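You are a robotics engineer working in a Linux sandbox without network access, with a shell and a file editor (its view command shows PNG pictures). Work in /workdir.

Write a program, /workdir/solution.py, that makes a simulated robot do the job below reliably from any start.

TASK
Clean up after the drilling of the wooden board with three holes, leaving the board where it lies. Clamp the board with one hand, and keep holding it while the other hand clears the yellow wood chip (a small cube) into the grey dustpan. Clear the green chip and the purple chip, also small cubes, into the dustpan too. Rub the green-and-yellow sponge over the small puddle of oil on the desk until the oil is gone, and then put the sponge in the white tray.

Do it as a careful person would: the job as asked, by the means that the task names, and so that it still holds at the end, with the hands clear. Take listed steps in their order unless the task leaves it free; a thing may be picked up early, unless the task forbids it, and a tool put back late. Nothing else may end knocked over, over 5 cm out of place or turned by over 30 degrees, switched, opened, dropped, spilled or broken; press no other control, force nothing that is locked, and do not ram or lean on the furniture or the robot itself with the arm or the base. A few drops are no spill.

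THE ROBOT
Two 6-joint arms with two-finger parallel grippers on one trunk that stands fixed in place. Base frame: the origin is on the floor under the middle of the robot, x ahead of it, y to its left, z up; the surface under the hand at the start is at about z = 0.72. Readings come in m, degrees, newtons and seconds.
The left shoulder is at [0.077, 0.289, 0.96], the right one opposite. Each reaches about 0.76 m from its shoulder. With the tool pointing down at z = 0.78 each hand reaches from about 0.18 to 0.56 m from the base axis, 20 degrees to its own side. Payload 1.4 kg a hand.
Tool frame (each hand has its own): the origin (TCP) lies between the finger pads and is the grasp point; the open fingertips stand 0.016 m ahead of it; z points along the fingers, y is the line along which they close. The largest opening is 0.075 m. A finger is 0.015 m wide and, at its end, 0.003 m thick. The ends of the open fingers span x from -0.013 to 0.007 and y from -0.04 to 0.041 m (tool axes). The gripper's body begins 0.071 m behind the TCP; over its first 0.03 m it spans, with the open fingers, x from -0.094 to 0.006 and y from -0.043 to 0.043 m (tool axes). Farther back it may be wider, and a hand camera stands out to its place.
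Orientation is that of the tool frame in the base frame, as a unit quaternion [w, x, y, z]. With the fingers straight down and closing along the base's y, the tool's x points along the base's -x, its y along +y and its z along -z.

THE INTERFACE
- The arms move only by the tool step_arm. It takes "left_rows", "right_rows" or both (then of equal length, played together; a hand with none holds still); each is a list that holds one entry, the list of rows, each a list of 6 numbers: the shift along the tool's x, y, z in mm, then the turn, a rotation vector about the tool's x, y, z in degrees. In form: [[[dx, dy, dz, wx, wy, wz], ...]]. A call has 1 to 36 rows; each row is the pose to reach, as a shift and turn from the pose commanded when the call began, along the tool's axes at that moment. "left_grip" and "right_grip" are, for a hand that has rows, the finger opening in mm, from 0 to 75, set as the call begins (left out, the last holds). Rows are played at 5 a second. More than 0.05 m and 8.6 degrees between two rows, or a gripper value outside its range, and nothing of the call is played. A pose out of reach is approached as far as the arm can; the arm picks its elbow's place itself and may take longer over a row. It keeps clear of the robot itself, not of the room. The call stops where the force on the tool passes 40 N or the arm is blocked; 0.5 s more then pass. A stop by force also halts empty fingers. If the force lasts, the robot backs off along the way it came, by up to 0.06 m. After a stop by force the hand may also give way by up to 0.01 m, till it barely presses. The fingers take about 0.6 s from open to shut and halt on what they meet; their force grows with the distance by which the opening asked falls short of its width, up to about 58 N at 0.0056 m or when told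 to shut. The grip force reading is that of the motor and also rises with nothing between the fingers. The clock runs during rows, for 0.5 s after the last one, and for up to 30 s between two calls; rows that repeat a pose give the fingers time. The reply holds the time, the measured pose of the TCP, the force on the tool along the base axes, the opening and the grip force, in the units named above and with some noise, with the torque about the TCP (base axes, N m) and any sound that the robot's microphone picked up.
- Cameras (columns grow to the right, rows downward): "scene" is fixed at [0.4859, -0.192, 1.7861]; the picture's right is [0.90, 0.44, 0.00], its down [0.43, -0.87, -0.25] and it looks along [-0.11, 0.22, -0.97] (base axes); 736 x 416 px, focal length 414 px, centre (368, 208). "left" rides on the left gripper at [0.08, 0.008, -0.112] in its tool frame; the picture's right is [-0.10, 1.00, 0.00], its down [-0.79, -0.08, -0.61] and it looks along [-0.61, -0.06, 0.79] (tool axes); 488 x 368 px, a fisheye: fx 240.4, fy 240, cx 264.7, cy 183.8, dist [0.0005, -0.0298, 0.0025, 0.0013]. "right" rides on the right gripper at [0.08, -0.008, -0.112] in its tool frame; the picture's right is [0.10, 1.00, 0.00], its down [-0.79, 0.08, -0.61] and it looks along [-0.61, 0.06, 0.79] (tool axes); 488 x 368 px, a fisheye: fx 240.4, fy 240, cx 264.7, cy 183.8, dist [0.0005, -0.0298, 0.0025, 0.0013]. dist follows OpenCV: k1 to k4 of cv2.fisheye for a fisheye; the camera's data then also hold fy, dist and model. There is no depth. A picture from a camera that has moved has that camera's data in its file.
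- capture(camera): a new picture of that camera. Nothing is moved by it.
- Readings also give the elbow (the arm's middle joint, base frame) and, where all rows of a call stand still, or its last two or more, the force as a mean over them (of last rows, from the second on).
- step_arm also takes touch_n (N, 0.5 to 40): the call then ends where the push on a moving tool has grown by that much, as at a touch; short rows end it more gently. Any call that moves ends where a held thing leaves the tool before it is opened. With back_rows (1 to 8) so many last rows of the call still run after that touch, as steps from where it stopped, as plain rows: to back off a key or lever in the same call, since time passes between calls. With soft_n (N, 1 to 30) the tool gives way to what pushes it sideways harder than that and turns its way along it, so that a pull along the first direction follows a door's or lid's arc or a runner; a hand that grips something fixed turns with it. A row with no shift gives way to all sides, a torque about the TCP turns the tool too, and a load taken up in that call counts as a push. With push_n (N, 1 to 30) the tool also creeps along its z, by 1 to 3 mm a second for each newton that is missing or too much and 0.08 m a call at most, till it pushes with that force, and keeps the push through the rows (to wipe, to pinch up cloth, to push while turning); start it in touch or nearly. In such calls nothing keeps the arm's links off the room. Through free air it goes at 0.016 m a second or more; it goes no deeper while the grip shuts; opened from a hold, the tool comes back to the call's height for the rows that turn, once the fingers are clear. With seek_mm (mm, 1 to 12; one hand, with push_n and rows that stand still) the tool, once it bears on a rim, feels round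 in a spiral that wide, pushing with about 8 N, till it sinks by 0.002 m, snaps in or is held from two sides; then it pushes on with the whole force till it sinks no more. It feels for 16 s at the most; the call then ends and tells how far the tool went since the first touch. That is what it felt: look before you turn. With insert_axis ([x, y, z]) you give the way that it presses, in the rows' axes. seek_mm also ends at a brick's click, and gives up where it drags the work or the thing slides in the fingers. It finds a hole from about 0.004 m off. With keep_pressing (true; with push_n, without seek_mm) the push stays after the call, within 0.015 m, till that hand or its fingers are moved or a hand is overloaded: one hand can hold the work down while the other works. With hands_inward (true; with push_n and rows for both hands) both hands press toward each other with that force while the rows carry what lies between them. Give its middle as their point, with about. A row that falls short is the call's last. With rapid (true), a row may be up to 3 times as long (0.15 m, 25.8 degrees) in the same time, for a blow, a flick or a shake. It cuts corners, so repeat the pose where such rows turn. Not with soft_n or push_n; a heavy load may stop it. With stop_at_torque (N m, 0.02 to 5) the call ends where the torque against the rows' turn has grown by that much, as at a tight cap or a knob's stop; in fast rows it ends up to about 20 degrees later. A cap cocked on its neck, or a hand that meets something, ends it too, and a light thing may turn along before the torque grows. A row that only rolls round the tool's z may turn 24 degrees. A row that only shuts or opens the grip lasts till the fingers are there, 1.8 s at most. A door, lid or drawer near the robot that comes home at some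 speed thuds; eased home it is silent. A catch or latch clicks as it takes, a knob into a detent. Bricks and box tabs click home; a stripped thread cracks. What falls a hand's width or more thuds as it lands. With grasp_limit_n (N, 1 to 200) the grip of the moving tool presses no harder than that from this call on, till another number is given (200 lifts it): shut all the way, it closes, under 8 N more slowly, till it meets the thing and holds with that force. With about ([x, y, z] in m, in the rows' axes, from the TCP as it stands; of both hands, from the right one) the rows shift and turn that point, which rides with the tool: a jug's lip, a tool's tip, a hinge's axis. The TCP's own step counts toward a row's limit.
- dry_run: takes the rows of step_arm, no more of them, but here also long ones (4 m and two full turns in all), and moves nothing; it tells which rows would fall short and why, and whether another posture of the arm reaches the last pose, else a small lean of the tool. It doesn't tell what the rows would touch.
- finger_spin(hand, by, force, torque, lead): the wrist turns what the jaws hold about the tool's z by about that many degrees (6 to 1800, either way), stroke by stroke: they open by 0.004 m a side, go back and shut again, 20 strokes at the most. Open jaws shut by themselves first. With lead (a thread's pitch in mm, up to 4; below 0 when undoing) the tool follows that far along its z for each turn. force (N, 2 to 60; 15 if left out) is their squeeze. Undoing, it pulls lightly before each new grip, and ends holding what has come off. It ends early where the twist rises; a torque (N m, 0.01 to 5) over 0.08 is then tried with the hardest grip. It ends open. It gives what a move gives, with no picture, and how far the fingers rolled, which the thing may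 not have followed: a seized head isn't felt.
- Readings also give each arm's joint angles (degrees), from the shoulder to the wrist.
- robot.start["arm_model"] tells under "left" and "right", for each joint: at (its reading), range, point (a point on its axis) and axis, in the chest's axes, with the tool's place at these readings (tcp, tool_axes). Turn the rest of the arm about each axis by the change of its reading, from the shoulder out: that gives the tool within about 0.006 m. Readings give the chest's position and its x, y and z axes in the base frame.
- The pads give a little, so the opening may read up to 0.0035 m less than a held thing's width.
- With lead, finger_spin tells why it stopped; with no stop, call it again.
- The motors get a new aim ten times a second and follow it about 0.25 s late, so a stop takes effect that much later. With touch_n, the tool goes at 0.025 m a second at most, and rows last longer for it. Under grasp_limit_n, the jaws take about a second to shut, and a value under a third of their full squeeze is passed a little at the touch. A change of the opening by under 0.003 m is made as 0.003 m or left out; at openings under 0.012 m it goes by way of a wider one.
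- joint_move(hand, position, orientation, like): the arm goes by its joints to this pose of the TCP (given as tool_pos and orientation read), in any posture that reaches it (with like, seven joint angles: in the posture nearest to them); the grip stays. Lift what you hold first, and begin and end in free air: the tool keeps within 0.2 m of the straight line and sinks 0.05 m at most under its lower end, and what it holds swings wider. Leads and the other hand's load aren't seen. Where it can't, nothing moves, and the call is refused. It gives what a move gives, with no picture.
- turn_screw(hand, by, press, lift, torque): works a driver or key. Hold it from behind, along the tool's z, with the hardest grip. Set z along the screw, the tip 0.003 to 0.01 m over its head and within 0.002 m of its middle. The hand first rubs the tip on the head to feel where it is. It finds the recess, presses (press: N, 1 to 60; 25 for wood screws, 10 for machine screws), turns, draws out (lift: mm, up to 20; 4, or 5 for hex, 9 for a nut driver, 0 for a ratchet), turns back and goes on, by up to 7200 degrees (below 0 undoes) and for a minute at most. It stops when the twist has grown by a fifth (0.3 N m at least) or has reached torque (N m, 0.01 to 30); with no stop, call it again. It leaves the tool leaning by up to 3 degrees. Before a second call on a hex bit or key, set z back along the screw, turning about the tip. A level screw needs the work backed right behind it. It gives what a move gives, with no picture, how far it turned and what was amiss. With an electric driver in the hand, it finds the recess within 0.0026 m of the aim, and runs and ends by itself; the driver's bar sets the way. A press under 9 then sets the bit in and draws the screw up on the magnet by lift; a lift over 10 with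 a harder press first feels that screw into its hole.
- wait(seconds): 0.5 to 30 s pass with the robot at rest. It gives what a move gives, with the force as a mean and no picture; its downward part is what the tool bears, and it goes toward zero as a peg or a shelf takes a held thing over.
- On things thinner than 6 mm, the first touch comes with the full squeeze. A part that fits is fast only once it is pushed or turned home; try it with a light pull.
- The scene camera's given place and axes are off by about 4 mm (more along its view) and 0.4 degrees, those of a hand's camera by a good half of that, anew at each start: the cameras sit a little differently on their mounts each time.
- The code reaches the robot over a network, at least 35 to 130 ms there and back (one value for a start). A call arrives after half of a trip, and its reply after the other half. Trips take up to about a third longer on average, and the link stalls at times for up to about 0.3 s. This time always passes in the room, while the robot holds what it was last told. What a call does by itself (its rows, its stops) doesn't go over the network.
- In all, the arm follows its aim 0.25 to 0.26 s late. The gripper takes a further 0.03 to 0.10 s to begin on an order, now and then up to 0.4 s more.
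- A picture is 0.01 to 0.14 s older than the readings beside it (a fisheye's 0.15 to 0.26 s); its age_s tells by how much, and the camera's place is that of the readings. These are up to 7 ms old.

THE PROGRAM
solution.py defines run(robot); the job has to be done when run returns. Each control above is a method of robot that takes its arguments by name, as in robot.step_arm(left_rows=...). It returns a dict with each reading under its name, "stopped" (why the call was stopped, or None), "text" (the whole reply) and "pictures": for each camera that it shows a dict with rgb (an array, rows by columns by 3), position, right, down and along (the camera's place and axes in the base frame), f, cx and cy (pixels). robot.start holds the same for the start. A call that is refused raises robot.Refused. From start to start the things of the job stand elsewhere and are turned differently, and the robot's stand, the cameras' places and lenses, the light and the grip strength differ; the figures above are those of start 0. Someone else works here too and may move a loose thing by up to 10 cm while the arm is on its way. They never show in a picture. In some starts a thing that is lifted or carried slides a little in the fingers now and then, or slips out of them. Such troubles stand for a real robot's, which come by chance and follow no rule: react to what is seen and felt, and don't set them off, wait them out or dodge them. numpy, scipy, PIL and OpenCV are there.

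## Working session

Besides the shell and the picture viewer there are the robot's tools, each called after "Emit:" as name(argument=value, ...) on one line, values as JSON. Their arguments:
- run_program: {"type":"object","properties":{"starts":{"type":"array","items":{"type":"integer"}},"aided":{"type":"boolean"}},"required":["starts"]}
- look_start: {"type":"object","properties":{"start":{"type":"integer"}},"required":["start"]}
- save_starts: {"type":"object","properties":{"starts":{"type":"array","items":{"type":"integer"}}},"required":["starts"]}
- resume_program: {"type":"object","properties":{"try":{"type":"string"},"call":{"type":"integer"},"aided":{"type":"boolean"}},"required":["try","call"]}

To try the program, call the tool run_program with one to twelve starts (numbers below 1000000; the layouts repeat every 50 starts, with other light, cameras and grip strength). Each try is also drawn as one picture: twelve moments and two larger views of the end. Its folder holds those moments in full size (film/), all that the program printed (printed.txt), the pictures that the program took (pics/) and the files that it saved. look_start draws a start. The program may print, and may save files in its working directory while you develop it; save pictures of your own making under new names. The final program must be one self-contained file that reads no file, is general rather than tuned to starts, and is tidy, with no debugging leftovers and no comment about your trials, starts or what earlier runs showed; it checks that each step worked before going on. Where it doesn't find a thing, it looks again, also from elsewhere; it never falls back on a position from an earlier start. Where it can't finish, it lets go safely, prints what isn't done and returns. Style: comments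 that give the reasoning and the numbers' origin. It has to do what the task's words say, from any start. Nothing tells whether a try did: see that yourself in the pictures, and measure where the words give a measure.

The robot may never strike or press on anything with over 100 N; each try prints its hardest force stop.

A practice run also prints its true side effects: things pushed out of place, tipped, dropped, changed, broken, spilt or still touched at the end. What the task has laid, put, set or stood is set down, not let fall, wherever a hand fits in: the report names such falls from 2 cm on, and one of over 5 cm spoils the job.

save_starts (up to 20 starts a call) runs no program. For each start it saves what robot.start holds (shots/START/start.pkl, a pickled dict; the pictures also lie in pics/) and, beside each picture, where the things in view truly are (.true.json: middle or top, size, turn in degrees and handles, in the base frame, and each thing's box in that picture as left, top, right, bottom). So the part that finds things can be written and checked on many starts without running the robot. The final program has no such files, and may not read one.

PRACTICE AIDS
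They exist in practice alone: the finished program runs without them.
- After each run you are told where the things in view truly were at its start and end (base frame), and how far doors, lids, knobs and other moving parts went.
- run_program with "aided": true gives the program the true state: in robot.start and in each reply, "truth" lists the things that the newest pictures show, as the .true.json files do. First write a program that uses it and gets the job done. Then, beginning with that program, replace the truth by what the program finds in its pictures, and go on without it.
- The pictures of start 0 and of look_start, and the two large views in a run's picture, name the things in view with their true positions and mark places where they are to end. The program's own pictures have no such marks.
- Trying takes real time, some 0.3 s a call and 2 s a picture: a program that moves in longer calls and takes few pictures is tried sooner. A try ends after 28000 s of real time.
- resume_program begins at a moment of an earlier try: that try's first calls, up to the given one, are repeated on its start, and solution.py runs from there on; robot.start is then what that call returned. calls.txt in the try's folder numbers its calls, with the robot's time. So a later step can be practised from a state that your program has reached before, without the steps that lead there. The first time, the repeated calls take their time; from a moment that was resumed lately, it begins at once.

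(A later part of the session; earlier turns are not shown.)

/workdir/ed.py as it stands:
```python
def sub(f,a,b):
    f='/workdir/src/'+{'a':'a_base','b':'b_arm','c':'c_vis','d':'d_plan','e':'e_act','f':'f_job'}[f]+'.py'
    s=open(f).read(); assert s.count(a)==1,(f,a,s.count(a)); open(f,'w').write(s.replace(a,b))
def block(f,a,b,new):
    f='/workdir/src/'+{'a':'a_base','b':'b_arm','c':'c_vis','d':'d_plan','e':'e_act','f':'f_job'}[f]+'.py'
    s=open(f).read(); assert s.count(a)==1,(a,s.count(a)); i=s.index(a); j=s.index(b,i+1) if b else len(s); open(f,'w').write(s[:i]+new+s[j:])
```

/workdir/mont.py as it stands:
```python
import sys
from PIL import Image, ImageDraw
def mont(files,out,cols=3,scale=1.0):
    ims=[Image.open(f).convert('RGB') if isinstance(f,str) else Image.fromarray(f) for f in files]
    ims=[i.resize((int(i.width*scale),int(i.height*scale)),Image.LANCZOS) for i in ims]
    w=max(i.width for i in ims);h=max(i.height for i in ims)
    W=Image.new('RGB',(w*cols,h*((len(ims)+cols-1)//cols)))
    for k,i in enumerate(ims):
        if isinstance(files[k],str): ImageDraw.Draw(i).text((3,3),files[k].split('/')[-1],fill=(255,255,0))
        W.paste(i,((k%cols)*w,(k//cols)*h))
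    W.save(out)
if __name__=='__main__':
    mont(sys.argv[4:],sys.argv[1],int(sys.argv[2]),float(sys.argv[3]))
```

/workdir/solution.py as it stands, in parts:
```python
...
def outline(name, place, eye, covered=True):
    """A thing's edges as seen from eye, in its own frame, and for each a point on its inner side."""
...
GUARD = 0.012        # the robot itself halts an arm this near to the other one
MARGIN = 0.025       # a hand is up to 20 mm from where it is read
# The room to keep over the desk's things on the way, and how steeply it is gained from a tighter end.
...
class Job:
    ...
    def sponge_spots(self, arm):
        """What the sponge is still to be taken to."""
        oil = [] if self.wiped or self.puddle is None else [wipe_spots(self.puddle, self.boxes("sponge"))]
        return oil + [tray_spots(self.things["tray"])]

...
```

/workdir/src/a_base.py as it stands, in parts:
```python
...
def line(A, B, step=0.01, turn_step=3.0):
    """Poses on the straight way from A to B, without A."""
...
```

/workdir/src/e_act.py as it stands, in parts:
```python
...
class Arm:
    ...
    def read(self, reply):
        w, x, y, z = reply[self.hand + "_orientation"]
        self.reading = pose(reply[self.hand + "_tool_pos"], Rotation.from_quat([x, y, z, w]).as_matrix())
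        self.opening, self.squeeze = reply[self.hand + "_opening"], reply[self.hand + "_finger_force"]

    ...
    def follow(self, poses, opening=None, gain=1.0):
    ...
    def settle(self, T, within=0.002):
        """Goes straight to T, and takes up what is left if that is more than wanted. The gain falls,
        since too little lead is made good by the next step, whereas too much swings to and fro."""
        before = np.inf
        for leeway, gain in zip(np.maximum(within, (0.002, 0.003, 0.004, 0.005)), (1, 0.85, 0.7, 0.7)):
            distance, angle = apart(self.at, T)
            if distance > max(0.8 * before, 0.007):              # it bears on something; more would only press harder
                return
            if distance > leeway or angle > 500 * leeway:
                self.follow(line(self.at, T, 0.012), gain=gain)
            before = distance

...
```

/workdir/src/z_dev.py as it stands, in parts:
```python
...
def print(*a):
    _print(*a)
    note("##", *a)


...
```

```bash
cd /workdir && grep -B22 -A8 "^## Setback: the left arm was stopped" runs/048_start714/log.txt | cut -c1-190; echo; grep -A28 "TROUBLE slip sponge" runs/048_start711/log.txt | cut -c1-230
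```

```text
## TROUBLE moved purple [-0.032  0.037  0.     0.136]
plan left purple 0.8 0.2s pick 0.6 [0.574 0.06  0.74 ] h+11 l30 c0 partner 0.0 [ 0.277 -0.478  0.983] h-20 l0 c0 gap 445
  [80] 153.0 l n27 at [0.554 0.057 0.831] e [2.3 1.3 1.7] 0.1 F [-1.  2.  1.] o 60.4 g 0.0  
  [81] capture left
sight purple [ 37.6 -32.8   0. ] -8.1 dz 5.4 tilt [ 0.2 -0.3] share 1.00
## Setback: the purple has been moved
RECOVER 1
  [84] 161.0 l n27 at [0.273 0.472 0.982] e [-1.3 -0.9  1.9] 0.8 F [3. 1. 1.] o 60.4 g 0.1  
  [85] capture scene
survey boa(0.479 -0.039 0.720 177) pan(0.452 0.244 0.720 194) tra(0.340 -0.259 0.720 42) spo(0.627 -0.275 0.720 71) pur(0.612 0.024 0.720 2) yel(0.455 0.257 0.725 -61) gre(0.463 0.208 0.725 
plan left purple 1.7 0.2s pick 1.3 [0.606 0.025 0.738] h-6 l40 c0 partner 0.0 [ 0.277 -0.478  0.983] h-20 l0 c0 gap 437
  [87] 168.8 l n30 at [0.569 0.028 0.828] e [-3.4 -0.8 -0.5] 0.8 F [-3.  2.  1.] o 60.4 g 0.0  
  [88] capture left
sight purple [-5.6 13.1  0. ] 0.7 dz 3.5 tilt [ 0.2 -0.4] share 1.00
  [89] 170.7 l n5 at [0.608 0.026 0.789] e [2.6 0.7 0.9] 0.2 F [-6.  3.  2.] o 60.4 g 0.1  
  [90] 172.1 l n3 at [0.607 0.023 0.764] e [ 0.9 -1.7  0.7] 0.3 F [ 7. -4.  0.] o 60.4 g 0.1  
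  [91] capture left
sight purple [-4.1  0.1  0. ] 0.4 dz -0.7 tilt [-0.1  0.4] share 1.00
  [92] 173.3 l n1 at [0.605 0.026 0.759] e [-0.7  1.3 -4.1] 0.7 F [ 6. -1. -3.] o 60.4 g 0.1  
  [93] 174.3 l n1 at [0.606 0.025 0.766] e [ 0.3 -0.2  2.8] 0.3 F [ 8. -5. -2.] o 60.4 g 0.0  
  [94] 175.7 l n3 at [0.604 0.025 0.741] e [-1.9 -0.3  2.4] 0.4 F [-5.  3.  2.] o 60.2 g 0.1  stopped in row 4 (left hand): the force on the tool passed i
TEXT left_joint angles: [29.8, 68.5, 0.0, 59.4, 15.1, 105.6, 19.7] | stops so far: 1, the hardest at 40 N | stopped in row 4 (left hand): the force on the tool passed its limit at 40 N (the 
## Setback: the left arm was stopped: stopped in row 4 (left hand): the force on the tool passed its limit at 40 N (the readings are from after the stop); the commanded pose is now the measu
RECOVER 2
  [96] 177.7 l n1 at [0.604 0.025 0.741]  F [0. 1. 0.] o 60.4 g 0.0 ['grasp_limit_n'] 
  [97] 179.2 l n4 at [0.604 0.027 0.783] e [-2.1  1.7 -5.5] 0.4 F [ 0.  0. -2.] o 60.4 g 0.0  
  [99] 187.0 l n31 at [0.273 0.468 0.985] e [ 0.4 -0.9  2.1] 0.6 F [4. 1. 1.] o 60.4 g 0.2  
  [100] capture scene
survey boa(0.479 -0.039 0.720 177) pan(0.452 0.244 0.720 194) tra(0.340 -0.259 0.720 42) spo(0.627 -0.275 0.720 71) pur(0.612 0.024 0.720 2) yel(0.455 0.257 0.725 -62) gre(0.464 0.208 0.725 
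plan left purple 1.8 0.2s pick 1.4 [0.606 0.023 0.738] h+10 l40 c0 partner 0.0 [ 0.277 -0.478  0.983] h-20 l0 c0 gap 423
  [102] 194.8 l n30 at [0.57  0.013 0.828] e [-2.2 -4.9 -0.7] 0.6 F [0. 1. 0.] o 60.4 g 0.1  

## TROUBLE slip sponge [0.436 0.018 0.838]
  [136] 270.9 r n7 at [ 0.413 -0.13   0.819] e [ 1.2 -1.5  1.4] 0.2 F [4. 3. 1.] o 45.0 g 0.0  
## Setback: the right hand has lost the sponge
RECOVER 1
  [138] 276.6 r n19 at [ 0.262 -0.467  0.978] e [-2.   1.5 -1.4] 0.2 F [ 1.  0. -2.] o 45.0 g 0.0  
  [139] capture scene
survey boa(0.522 -0.087 0.720 179) pan(0.530 0.155 0.720 178) tra(0.379 -0.335 0.720 78) yel(0.532 0.155 0.725 61) gre(0.536 0.219 0.725 73) pur(0.534 0.101 0.725 -76) spo(0.438 0.016 0.720 -0) unseen set() oil [ 0.3922295  -0.128
plan right sponge 1.3 0.1s pick 0.1 [0.431 0.016 0.747] h-0 l20 c0 partner 0.0 [0.256 0.466 0.98 ] h+20 l0 c-0 gap 334
  [141] 284.2 r n28 at [0.417 0.015 0.839] e [ 0.4 -1.4  1.7] 0.2 F [-3. -5.  0.] o 75.0 g 0.1  
  [142] capture right
sight sponge [1.3 6.  0. ] -1.7 dz -13.9 tilt [-1.3  1.2] share 0.50
  [143] 285.9 r n3 at [0.433 0.017 0.799] e [1.5 0.9 1.4] 0.4 F [-3. -2.  1.] o 75.0 g 0.1  
  [144] 287.4 r n3 at [0.431 0.015 0.77 ] e [-0.8 -1.4 -2.1] 0.3 F [-0. -0.  2.] o 75.0 g 0.0  
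  [145] capture right
sight foam NONE 0.4130882448008081
sight sponge NONE 0.4130882448008081
## Setback: the right hand doesn't see the sponge
RECOVER 2
  [147] 289.7 r n1 at [0.431 0.015 0.77 ]  F [ 0. -0.  2.] o 75.0 g 0.2 ['grasp_limit_n'] 
  [148] 291.2 r n3 at [0.43  0.015 0.796] e [-1.  -1.1 -1.2] 0.5 F [-2. -2. -1.] o 75.0 g 0.1  
  [150] 298.5 r n29 at [ 0.261 -0.468  0.962] e [-1.   0.6 -1.3] 0.4 F [ 4. -3.  1.] o 75.0 g 0.0  
  [151] capture scene
survey boa(0.522 -0.087 0.720 179) pan(0.530 0.155 0.720 178) tra(0.379 -0.335 0.720 78) yel(0.532 0.155 0.725 62) gre(0.536 0.219 0.725 74) pur(0.534 0.101 0.725 -74) spo(0.438 0.016 0.720 -0) unseen set() oil [ 0.3922295  -0.128
plan right sponge 1.6 0.1s pick 0.2 [0.429 0.016 0.745] h-0 l35 c0 partner 0.0 [0.256 0.466 0.98 ] h+20 l0 c-0 gap 331
  [153] 306.1 r n28 at [0.403 0.017 0.837] e [1.9 0.6 1.7] 0.4 F [ 0. -1.  3.] o 75.0 g 0.0  
  [154] capture right
sight sponge [4.6 1.2 0. ] -1.2 dz -0.1 tilt [-1.   0.4] share 0.56
  [155] 308.1 r n5 at [0.428 0.014 0.792] e [-1.8 -2.6 -3.9] 1.0 F [-5. -4.  1.] o 75.0 g 0.0  
  [156] 309.2 r n1 at [0.43  0.017 0.794] e [ 0.5  0.4 -1.7] 0.1 F [-0. -0. -3.] o 75.0 g 0.0  
```

```bash
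cd /workdir && grep -A14 "^  \[102\]" runs/048_start714/log.txt | cut -c1-150; ls runs/048_start714/pics | grep left.png | tr '\n' ' '; ls runs/048_start711/pics | grep "right.png\|scene.png" | tr '\n' ' '; grep -h "force stops [1-9]" runs/0[34]*/*.txt 2>/dev/null | head; grep -l "passed i" runs/04[0-9]*/log.txt
```

```text
  [102] 194.8 l n30 at [0.57  0.013 0.828] e [-2.2 -4.9 -0.7] 0.6 F [0. 1. 0.] o 60.4 g 0.1  
  [103] capture left
sight purple [3.4 2.2 0. ] 0.9 dz 0.6 tilt [ 0.4 -0.2] share 1.00
  [104] 196.7 l n5 at [0.605 0.028 0.786] e [-0.7  4.7 -2.2] 0.6 F [-7.  5.  1.] o 60.4 g 0.2  
  [105] 197.7 l n1 at [0.605 0.023 0.787] e [-0.7 -0.  -1.3] 0.2 F [-3.  2.  1.] o 60.4 g 0.0  
  [106] 198.9 l n2 at [0.607 0.022 0.768] e [ 1.6 -1.2  4.9] 0.5 F [-0. -1.  2.] o 60.4 g 0.1  
  [107] 199.9 l n1 at [0.604 0.023 0.759] e [-1.5  0.3 -4.2] 0.2 F [ 2. -0. -0.] o 60.4 g 0.0  
  [108] 200.9 l n1 at [0.605 0.022 0.764] e [-0.3 -0.6  0.6] 0.0 F [ 6. -3. -1.] o 60.4 g 0.1  
  [109] capture left
sight purple [-2.2 -0.8  0. ] 0.5 dz -4.2 tilt [-0.  -0.9] share 1.00
  [110] 202.1 l n1 at [0.606 0.023 0.762] e [ 0.2 -0.1 -1.4] 0.2 F [-5.  4.  2.] o 60.4 g 0.1  
  [111] 203.3 l n2 at [0.605 0.024 0.739] e [-1.2  0.7  1. ] 0.7 F [-7.  5.  2.] o 60.4 g 0.0  
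arrived purple error [ 2. -2. -1.]
  [113] 206.4 l n1 at [0.606 0.022 0.738]  F [-3.  1.  2.] o 29.4 g 25.9 ['grasp_limit_n'] 
  [114] 208.2 l n5 at [0.604 0.023 0.787] e [-1.8  0.4 -1.9] 0.9 F [ 3. -1. -2.] o 29.4 g 26.1  
000_left.png 017_left.png 020_left.png 031_left.png 039_left.png 049_left.png 056_left.png 059_left.png 076_left.png 080_left.png 088_left.png 097_left.png 102_left.png 110_left.png 114_left.png 127_left.png 134_left.png 143_left.png 150_left.png 000_right.png 000_scene.png 004_scene.png 007_right.png 010_right.png 044_scene.png 077_scene.png 081_right.png 086_scene.png 090_right.png 094_right.png 110_scene.png 111_scene.png 137_scene.png 139_right.png 142_right.png 161_scene.png 168_scene.png 171_right.png 174_right.png 181_scene.png 184_right.png 188_right.png 195_scene.png 198_right.png 201_right.png 211_scene.png 214_right.png 217_right.png 232_scene.png 234_right.png 236_right.png 242_right.png 244_scene.png runs/043_start622/log.txt
runs/046_start670/log.txt
runs/048_start714/log.txt
```

```bash
cd /workdir && A=runs/048_start714/pics; B=runs/048_start711/pics; python mont.py v/a.png 3 1.0 $A/114_left.png $A/134_left.png $B/181_scene.png $B/171_right.png $B/184_right.png $B/198_right.png; grep -A50 "TROUBLE slip sponge" runs/048_start711/log.txt | tail -21 | cut -c1-200
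```

```text
  [158] capture right
sight foam NONE 0.37142857142857144
sight sponge NONE 0.37142857142857144
RECOVER 3
  [160] 312.9 r n1 at [0.431 0.017 0.773]  F [-1.  0.  2.] o 75.0 g 0.0 ['grasp_limit_n'] 
  [161] 314.1 r n2 at [0.428 0.015 0.791] e [-1.7 -1.3 -4.1] 0.4 F [ 0.  1. -2.] o 75.0 g 0.1  
  [163] 321.8 r n30 at [ 0.257 -0.469  0.963] e [-0.4  0.3  0.5] 0.7 F [ 2. -1.  1.] o 75.0 g 0.1  
  [164] capture scene
survey boa(0.522 -0.087 0.720 179) pan(0.530 0.155 0.720 178) tra(0.379 -0.335 0.720 78) yel(0.532 0.155 0.725 62) gre(0.536 0.219 0.725 74) pur(0.534 0.101 0.725 -76) spo(0.438 0.016 0.720 -0) unseen
plan right sponge 2.1 0.1s pick 0.1 [0.431 0.016 0.747] h-0 l20 c0 partner 0.0 [0.256 0.466 0.98 ] h+20 l0 c-0 gap 334
  [166] 329.4 r n28 at [0.414 0.018 0.837] e [-2.6  2.  -0.4] 0.7 F [-5. -5. -1.] o 75.0 g 0.0  
  [167] capture right
sight sponge [-21.1   2.5   0. ] -2.1 dz -11.1 tilt [-0.   1.8] share 0.53
  [168] 331.1 r n3 at [0.433 0.015 0.798] e [ 1.9 -1.4  0.3] 0.4 F [ 3.  3. -1.] o 75.0 g 0.1  
  [169] 332.6 r n3 at [0.431 0.017 0.771] e [-0.8  0.2 -1.4] 0.1 F [0. 0. 1.] o 75.0 g 0.1  
  [170] capture right
sight foam NONE 0.34375
sight sponge NONE 0.34375
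  [171] 334.1 r n2 at [0.431 0.015 0.748] e [ 0.  -1.5  0.4] 0.6 F [2. 3. 0.] o 75.0 g 0.0  
arrived sponge error [  8.  -2. -28.]
  [173] 337.2 r n1 at [0.431 0.015 0.747]  F [-1. -0.  0.] o 45.0 g 0.1 ['grasp_limit_n'] 
```

View /workdir/v/a.png

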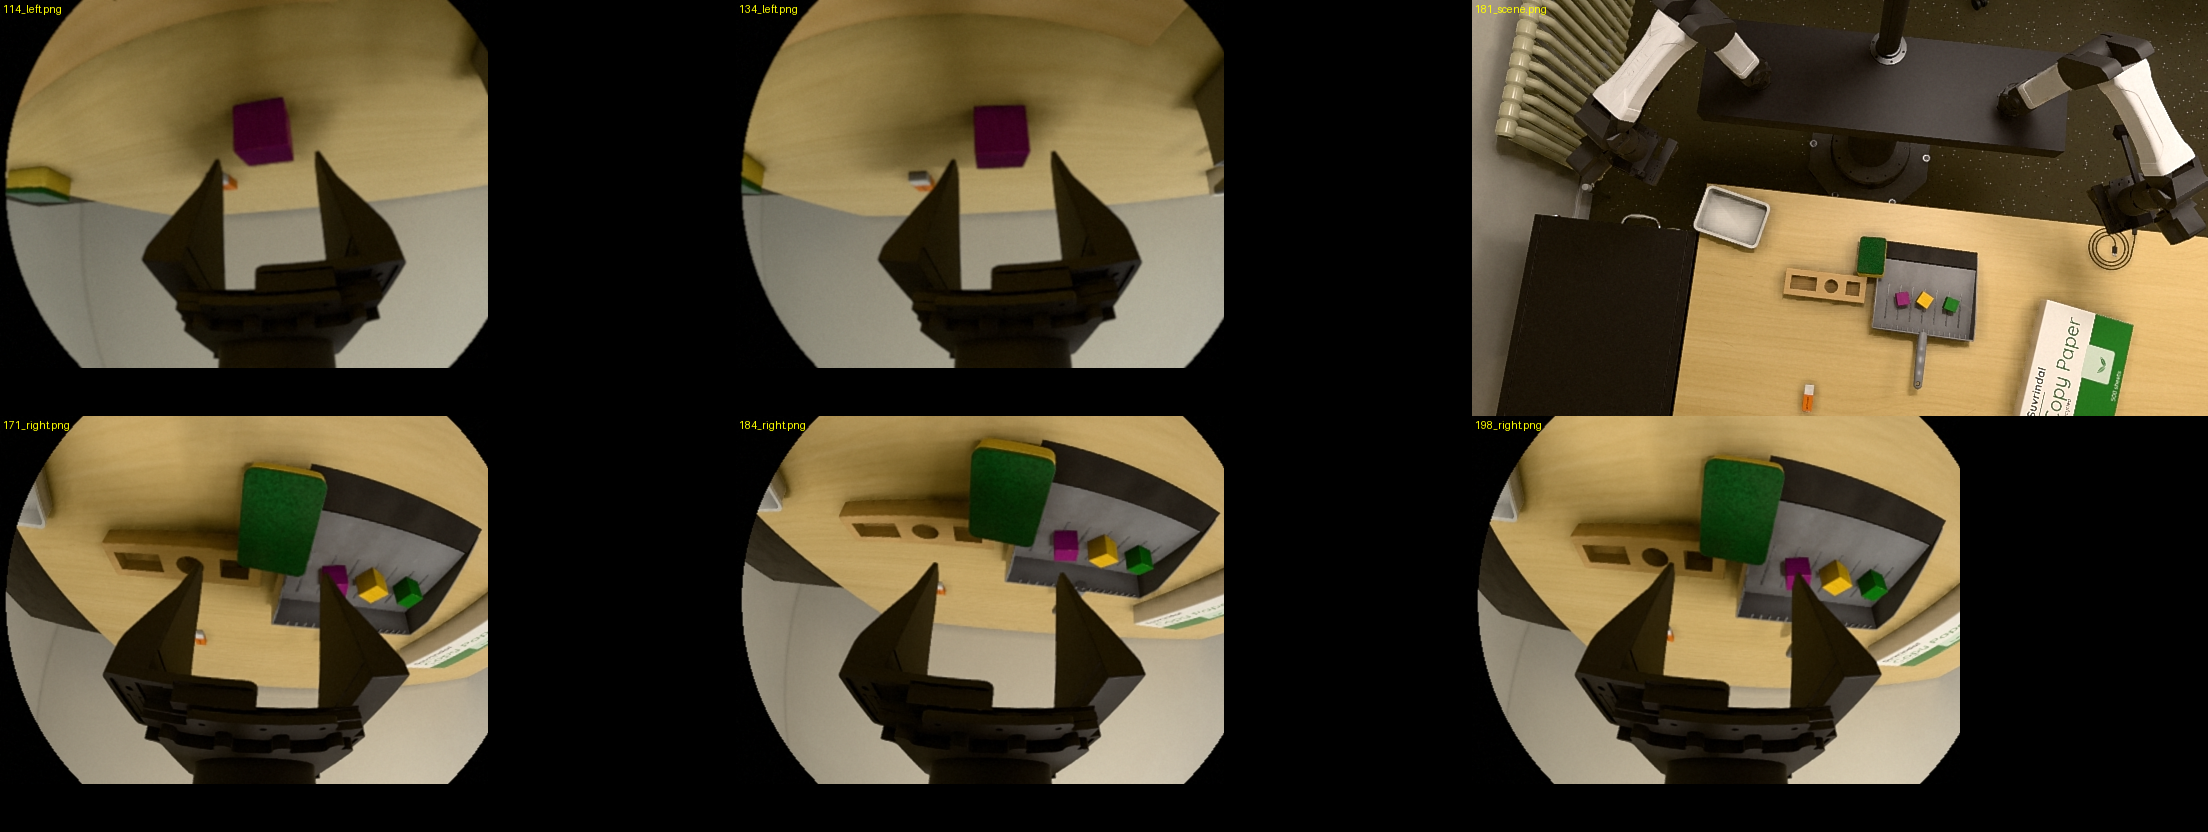

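```bash
cd /workdir && cat > e1.py <<'E'
from ed import *
sub('e', "self.follow(line(self.at, T, 0.012), gain=gain)", "self.follow(line(self.at, T, min(3 * within, 0.012)), gain=gain)")
sub('e', '''"""Goes straight to T, and takes up what is left if that is more than wanted. The gain falls,
        since too little lead is made good by the next step, whereas too much swings to and fro."""''',
'''"""Goes straight to T, the slower the nearer it has to get, and takes up what is left if that is more than wanted.
        The gain falls, since too little lead is made good by the next step, whereas too much swings to and fro."""''')
E
python e1.py && cat src/a_base.py src/b_arm.py; cat src/[a-f]*.py > /tmp/final.py; python - <<'E'
import re,ast
s=open('/tmp/final.py').read()
t=ast.parse(s)
names=set()
for n in ast.walk(t):
    if isinstance(n,(ast.FunctionDef,ast.ClassDef)): names.add(n.name)
    if isinstance(n,ast.Name) and isinstance(n.ctx,ast.Store): names.add(n.id)
    if isinstance(n,ast.Attribute) and isinstance(n.ctx,ast.Store): names.add(n.attr)
    if isinstance(n,ast.arg): names.add(n.arg)
print([n for n in names if len(re.findall(r'\b'+n+r'\b',s))<2])
for f in ast.walk(t):
    if isinstance(f,ast.FunctionDef):
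        st={n.id for n in ast.walk(f) if isinstance(n,ast.Name) and isinstance(n.ctx,ast.Store)}|{a.arg for a in f.args.args}
        ld={n.id for n in ast.walk(f) if isinstance(n,ast.Name) and isinstance(n.ctx,ast.Load)}
        u=st-ld-{'_','self'}
        if u: print(f.name,u)
print(len(s.split('\n')),len(s),max(map(len,s.split('\n'))))
E
```

```text
import collections
import itertools

import cv2
import numpy as np
from scipy.spatial.transform import Rotation

# ---------------------------------------------------------------- geometry

DESK = 0.72                                   # height of the desk top
UP = np.array([0.0, 0.0, 1.0])


def turn(axis, angle):
    """Rotation matrices about axis 0, 1 or 2; the angle may be an array."""
    angle = np.asarray(angle, float)
    i, j = (axis + 1) % 3, (axis + 2) % 3
    R = np.zeros(angle.shape + (3, 3))
    R[..., axis, axis] = 1
    R[..., i, i] = R[..., j, j] = np.cos(angle)
    R[..., j, i] = np.sin(angle)
    R[..., i, j] = -np.sin(angle)
    return R


def pose(p, R):
    p = np.asarray(p, float)
    T = np.zeros(np.broadcast_shapes(p.shape[:-1], R.shape[:-2]) + (4, 4))
    T[..., :3, :3], T[..., :3, 3], T[..., 3, 3] = R, p, 1
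    return T


def inv(T):
    return pose(-T[:3, :3].T @ T[:3, 3], T[:3, :3].T)


def apply(T, points):
    return np.asarray(points, float) @ T[:3, :3].T + T[:3, 3]


def shifted(T, by):
    return pose(T[..., :3, 3] + by, T[..., :3, :3])


def rotvec(R):
    return Rotation.from_matrix(R).as_rotvec()


def apart(A, B):
    """Distance (m) and angle (degrees) between two poses."""
    return np.linalg.norm(A[:3, 3] - B[:3, 3]), np.degrees(np.linalg.norm(rotvec(A[:3, :3].T @ B[:3, :3])))


def line(A, B, step=0.01, turn_step=3.0):
    """Poses on the straight way from A to B, without A."""
    distance, angle = apart(A, B)
    n = max(1, int(np.ceil(max(distance / step, angle / turn_step))))
    s = np.arange(1, n + 1)[:, None] / n
    R = A[:3, :3] @ Rotation.from_rotvec(s * rotvec(A[:3, :3].T @ B[:3, :3])).as_matrix()
    return list(pose(A[:3, 3] + s * (B[:3, 3] - A[:3, 3]), R))


def tool_rot(heading, lean=0.0, cant=0.0):
    """Tool orientation (degrees). All zero: fingers down, camera on the robot's side. lean tips
    the fingers towards the heading, which lowers the camera; cant tips the line of closing."""
    heading, lean, cant = np.radians(heading), np.radians(lean), np.radians(cant)
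    return turn(2, heading) @ turn(0, cant) @ turn(1, -lean) @ np.diag([-1.0, 1.0, -1.0])


def placed(place):
    """A thing's place is (x, y, height of its foot, yaw in radians)."""
    return pose(place[:3], turn(2, place[3]))


def grid(*axes):
    """All combinations of the given values, one array for each axis."""
    return np.array(list(itertools.product(*axes)), float).T


# ---------------------------------------------------------------- the arm
# Link lengths (m) and joint ranges as robot.start["arm_model"] gives them. The six angles are:
# swivel, shoulder, elbow, wrist pitch, wrist yaw, roll.

UPPER, FORE, WRIST = 0.264, np.array([0.245, 0, 0.06]), 0.074
HAND = np.array([0.1663, 0, -0.044])          # from the wrist to the TCP
FLANGE = np.array([[0.0, 0, 1], [0, 1, 0], [-1, 0, 0]])
# Some degrees inside the stops. The elbow keeps 11 degrees from straight: nearer, the hand can't be steered.
LIMIT = np.radians([[-140, -85, 25, -85, -80, -114], [140, 115, 170, 85, 80, 114]])


def frames(arm, q):
    """Poses of upper arm, forearm, wrist link and tool."""
    q = np.moveaxis(np.asarray(q, float), -1, 0)
    R1 = turn(2, q[0])
    R2 = R1 @ turn(1, q[1])
    R3 = R2 @ turn(1, q[2] - np.pi / 2)
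    R4 = R3 @ turn(1, q[3])
    R6 = R4 @ turn(2, q[4]) @ turn(0, q[5])
    shoulder = arm.foot + R1 @ [0.02, 0, 0]
    elbow = shoulder + R2 @ [0, 0, UPPER]
    wrist = elbow + R3 @ FORE
    return pose(shoulder, R2), pose(elbow, R3), pose(wrist, R4), pose(wrist + R4 @ [WRIST, 0, 0] + R6 @ HAND, R6 @ FLANGE)


def joints(arm, T):
    """The angles for a tool pose. Out of reach, the elbow comes out 5 degrees from straight, beyond its limit."""
    R6 = T[..., :3, :3] @ FLANGE.T
    w = T[..., :3, 3] - R6 @ HAND - arm.foot
    swivel = np.arctan2(w[..., 1], w[..., 0])
    M = turn(2, -swivel) @ R6
    pitch = np.arctan2(-M[..., 2, 0], M[..., 0, 0])
    r = np.hypot(w[..., 0], w[..., 1]) - 0.02 - WRIST * np.cos(pitch)
    z = w[..., 2] + WRIST * np.sin(pitch)
    fore = np.linalg.norm(FORE)
    bend = np.arccos(np.clip((r * r + z * z - UPPER ** 2 - fore ** 2) / (2 * UPPER * fore), -1, 0.996))
    shoulder = np.arctan2(r, z) - np.arctan2(fore * np.sin(bend), UPPER + fore * np.cos(bend))
    elbow = bend + np.arctan2(FORE[2], FORE[0])
    return np.stack([swivel, shoulder, elbow, pitch - (shoulder + elbow - np.pi / 2),
                     np.arcsin(np.clip(M[..., 1, 0], -1, 1)), np.arctan2(-M[..., 1, 2], M[..., 1, 1])], -1)


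def slack(q):
    """Degrees from the nearest end of a joint's range; below 0 the pose is out of reach."""
    return np.degrees(np.minimum(q - LIMIT[0], LIMIT[1] - q).min(-1))


def spare(q):
    """How much farther the arm could reach, in m."""
    return (UPPER + np.linalg.norm(FORE)) * (1 - np.cos((q[..., 2] - np.arctan2(FORE[2], FORE[0])) / 2))


def friction(arm, T):
    """By how much each joint stops short of its command, as measured with small steps to and fro.
    The shoulder's share grows with the reach."""
    return np.radians([0.2, 0.2 + 1.07 * np.linalg.norm(T[:2, 3] - arm.foot[:2]), 0.25, 0.2, 0.25, 0.3])


def push_lead(arm, q, force):
    """By how much each joint has to be commanded ahead for the TCP to push straight down with this force.
    The stiffnesses (N m per radian) come from the force readings against a known lead."""
    height = frames(arm, q + 1e-4 * np.eye(7, 6))[3][:, 2, 3]
    return force * (height[6] - height[:6]) / 1e-4 / np.array([80, 80, 80, 10, 10, 10])


# The arm's bulk as balls (x, y, z, radius) in the frames above, after the gripper's given
# measures and the arm's outline in the pictures. The first three of a finger are its tip.
FINGER = np.array([[-0.003, 0.002, 0.009, 0.007], [0, 0.003, -0.003, 0.007], [-0.015, 0.003, -0.003, 0.007]]
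                  + [[x, 0.006, -0.018, 0.009] for x in (-0.002, -0.019, -0.035)]
                  + [[x, 0.009, -0.036, 0.012] for x in (-0.005, -0.028, -0.051)]
                  + [[x, 0.012, -0.056, 0.014] for x in (-0.006, -0.032, -0.058, -0.083)])
BODY = ([[x, y, -0.074, 0.017] for x in (-0.009, -0.044, -0.079) for y in (-0.032, 0, 0.032)]
        + [[-0.044, 0, z, 0.033] for z in (-0.1, -0.125, -0.15, -0.175)] + [[-0.085, 0, -0.098, 0.018]]
        + [[x, 0, -0.116, 0.009] for x in (0, 0.02, 0.04, 0.06)])                # the camera's stalk
LINKS = (np.array([[0, 0, z, 0.045] for z in (0, 0.06, 0.12, 0.18)]),
         np.array([[0, 0, 0, 0.055], [0.01, 0, 0.05, 0.05]] + [[x, 0, 0.04, 0.05] for x in (0.06, 0.11, 0.16, 0.205)]),
         np.array([[0, 0, 0, 0.048], [0.04, 0, 0.02, 0.036], [0.074, 0, 0.058, 0.044]]))


def carried(T, balls):
    """Balls given in the frames T, in the base frame."""
    P = balls[:, :3] @ np.swapaxes(T[..., :3, :3], -1, -2) + T[..., None, :3, 3]
    return np.concatenate([P, np.broadcast_to(balls[:, 3:], P.shape[:-1] + (1,))], -1)


def moved_by(balls, shift):
    return balls + np.insert(shift, 3, 0, axis=-1)


def hand_balls(arm, opening):
    finger = FINGER + [0, opening / 2, 0, 0]
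    return np.vstack([finger, finger * [1, -1, 1, 1], BODY, [0.087, 0.008 * arm.side, -0.121, 0.017]])


def arm_balls(arm, q, tool_balls):
    parts = [carried(T, balls) for T, balls in zip(frames(arm, q), LINKS + (tool_balls,))]
    return np.concatenate(parts[::-1], -2)


def gaps(A, B):
    """The free room between each of the n arms A and each of the m arms B, as an n by m array."""
    A, b = A.astype(np.float32), B.astype(np.float32).reshape(-1, 4)
    squares = (b[:, :3] ** 2).sum(1)
    out = np.empty((len(A), len(B)))
    for i, a in enumerate(A):
        d = np.sqrt(np.maximum((a[:, :3] ** 2).sum(1)[:, None] + squares - 2 * a[:, :3] @ b[:, :3].T, 0))
        out[i] = ((d - a[:, 3:]).min(0) - b[:, 3]).reshape(len(B), -1).min(1)
    return out
[]
sponge_spots {'arm'}
1710 93116 157
```

```bash
cd /workdir && cat oilcheck.py; ls runs/048_start700; cat > e1.py <<'E'
from ed import *
sub('a', 'import collections\n', '''"""Cleans up after the drilling: three chips go into the dustpan, the yellow one while the other hand clamps
the board; then the oil is rubbed off with the sponge, and the sponge is put in the tray.

The scene camera finds the things by colour and outline. Each way of taking, holding and putting them gets a
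cost for its risk, and the cheapest is carried out, steered by the hand's own camera. After a setback
(a thing moved, missed or lost) the desk is looked at anew and the step is planned again.
Lengths are in m, and poses are 4 by 4 matrices in the base frame.
"""
import collections
''')
sub('d', "# a hand is up to 20 mm from where it is read", "# between two looks, a hand strays by up to 20 mm")
sub('f', '"""What the sponge is still to be taken to."""', '"""What the sponge is still to be taken to; the same for either arm."""')
E
python e1.py && cat src/[a-f]*.py > solution.py && grep -n "open(\|DEV\|print(" solution.py; grep -n -i "start [0-9]\|trial\|run [0-9]\|layout" solution.py
cp -r src old/src_049
```

```text
"""oilcheck.py run_number : first and last scene picture round the puddle, and the last hand view"""
import sys,glob
for f in ('a_base','b_arm','c_vis','d_plan'): exec(open(f'src/{f}.py').read())
exec(open('dev.py').read())
ims=[]
for d in sorted(sum([glob.glob(f'runs/{r}*') for r in sys.argv[1:]],[])):
    n=int(d.split('start')[1]);fs=sorted(glob.glob(d+'/pics/*scene.png'))
    v=View(loadpic(fs[1]));th=true_things(n);o=v.oil(th)
    if o is None: o=pickle.load(open("oiltruth.pkl","rb"))[n%50];print("oil unseen",n)
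    c=o;u,w=v.project([*c,DESK]).astype(int)
    for f in (fs[1],fs[-1]):
        im=np.ascontiguousarray(cv2.resize(loadpic(f)['rgb'][max(w-28,0):w+28,max(u-32,0):u+32],(160,140),interpolation=cv2.INTER_CUBIC))
        cv2.putText(im,str(n),(2,12),0,0.45,(255,0,0));ims.append(im)
mont(ims,'v/oil.png',8,1)
calls.txt
film
film.png
log.txt
pics
printed.txt
solution.py
1695:                    print("Setback:", why)
1711:                print("The job is done.")
1713:        print("Not done:", "; ".join(self.undone()) + ".")
```

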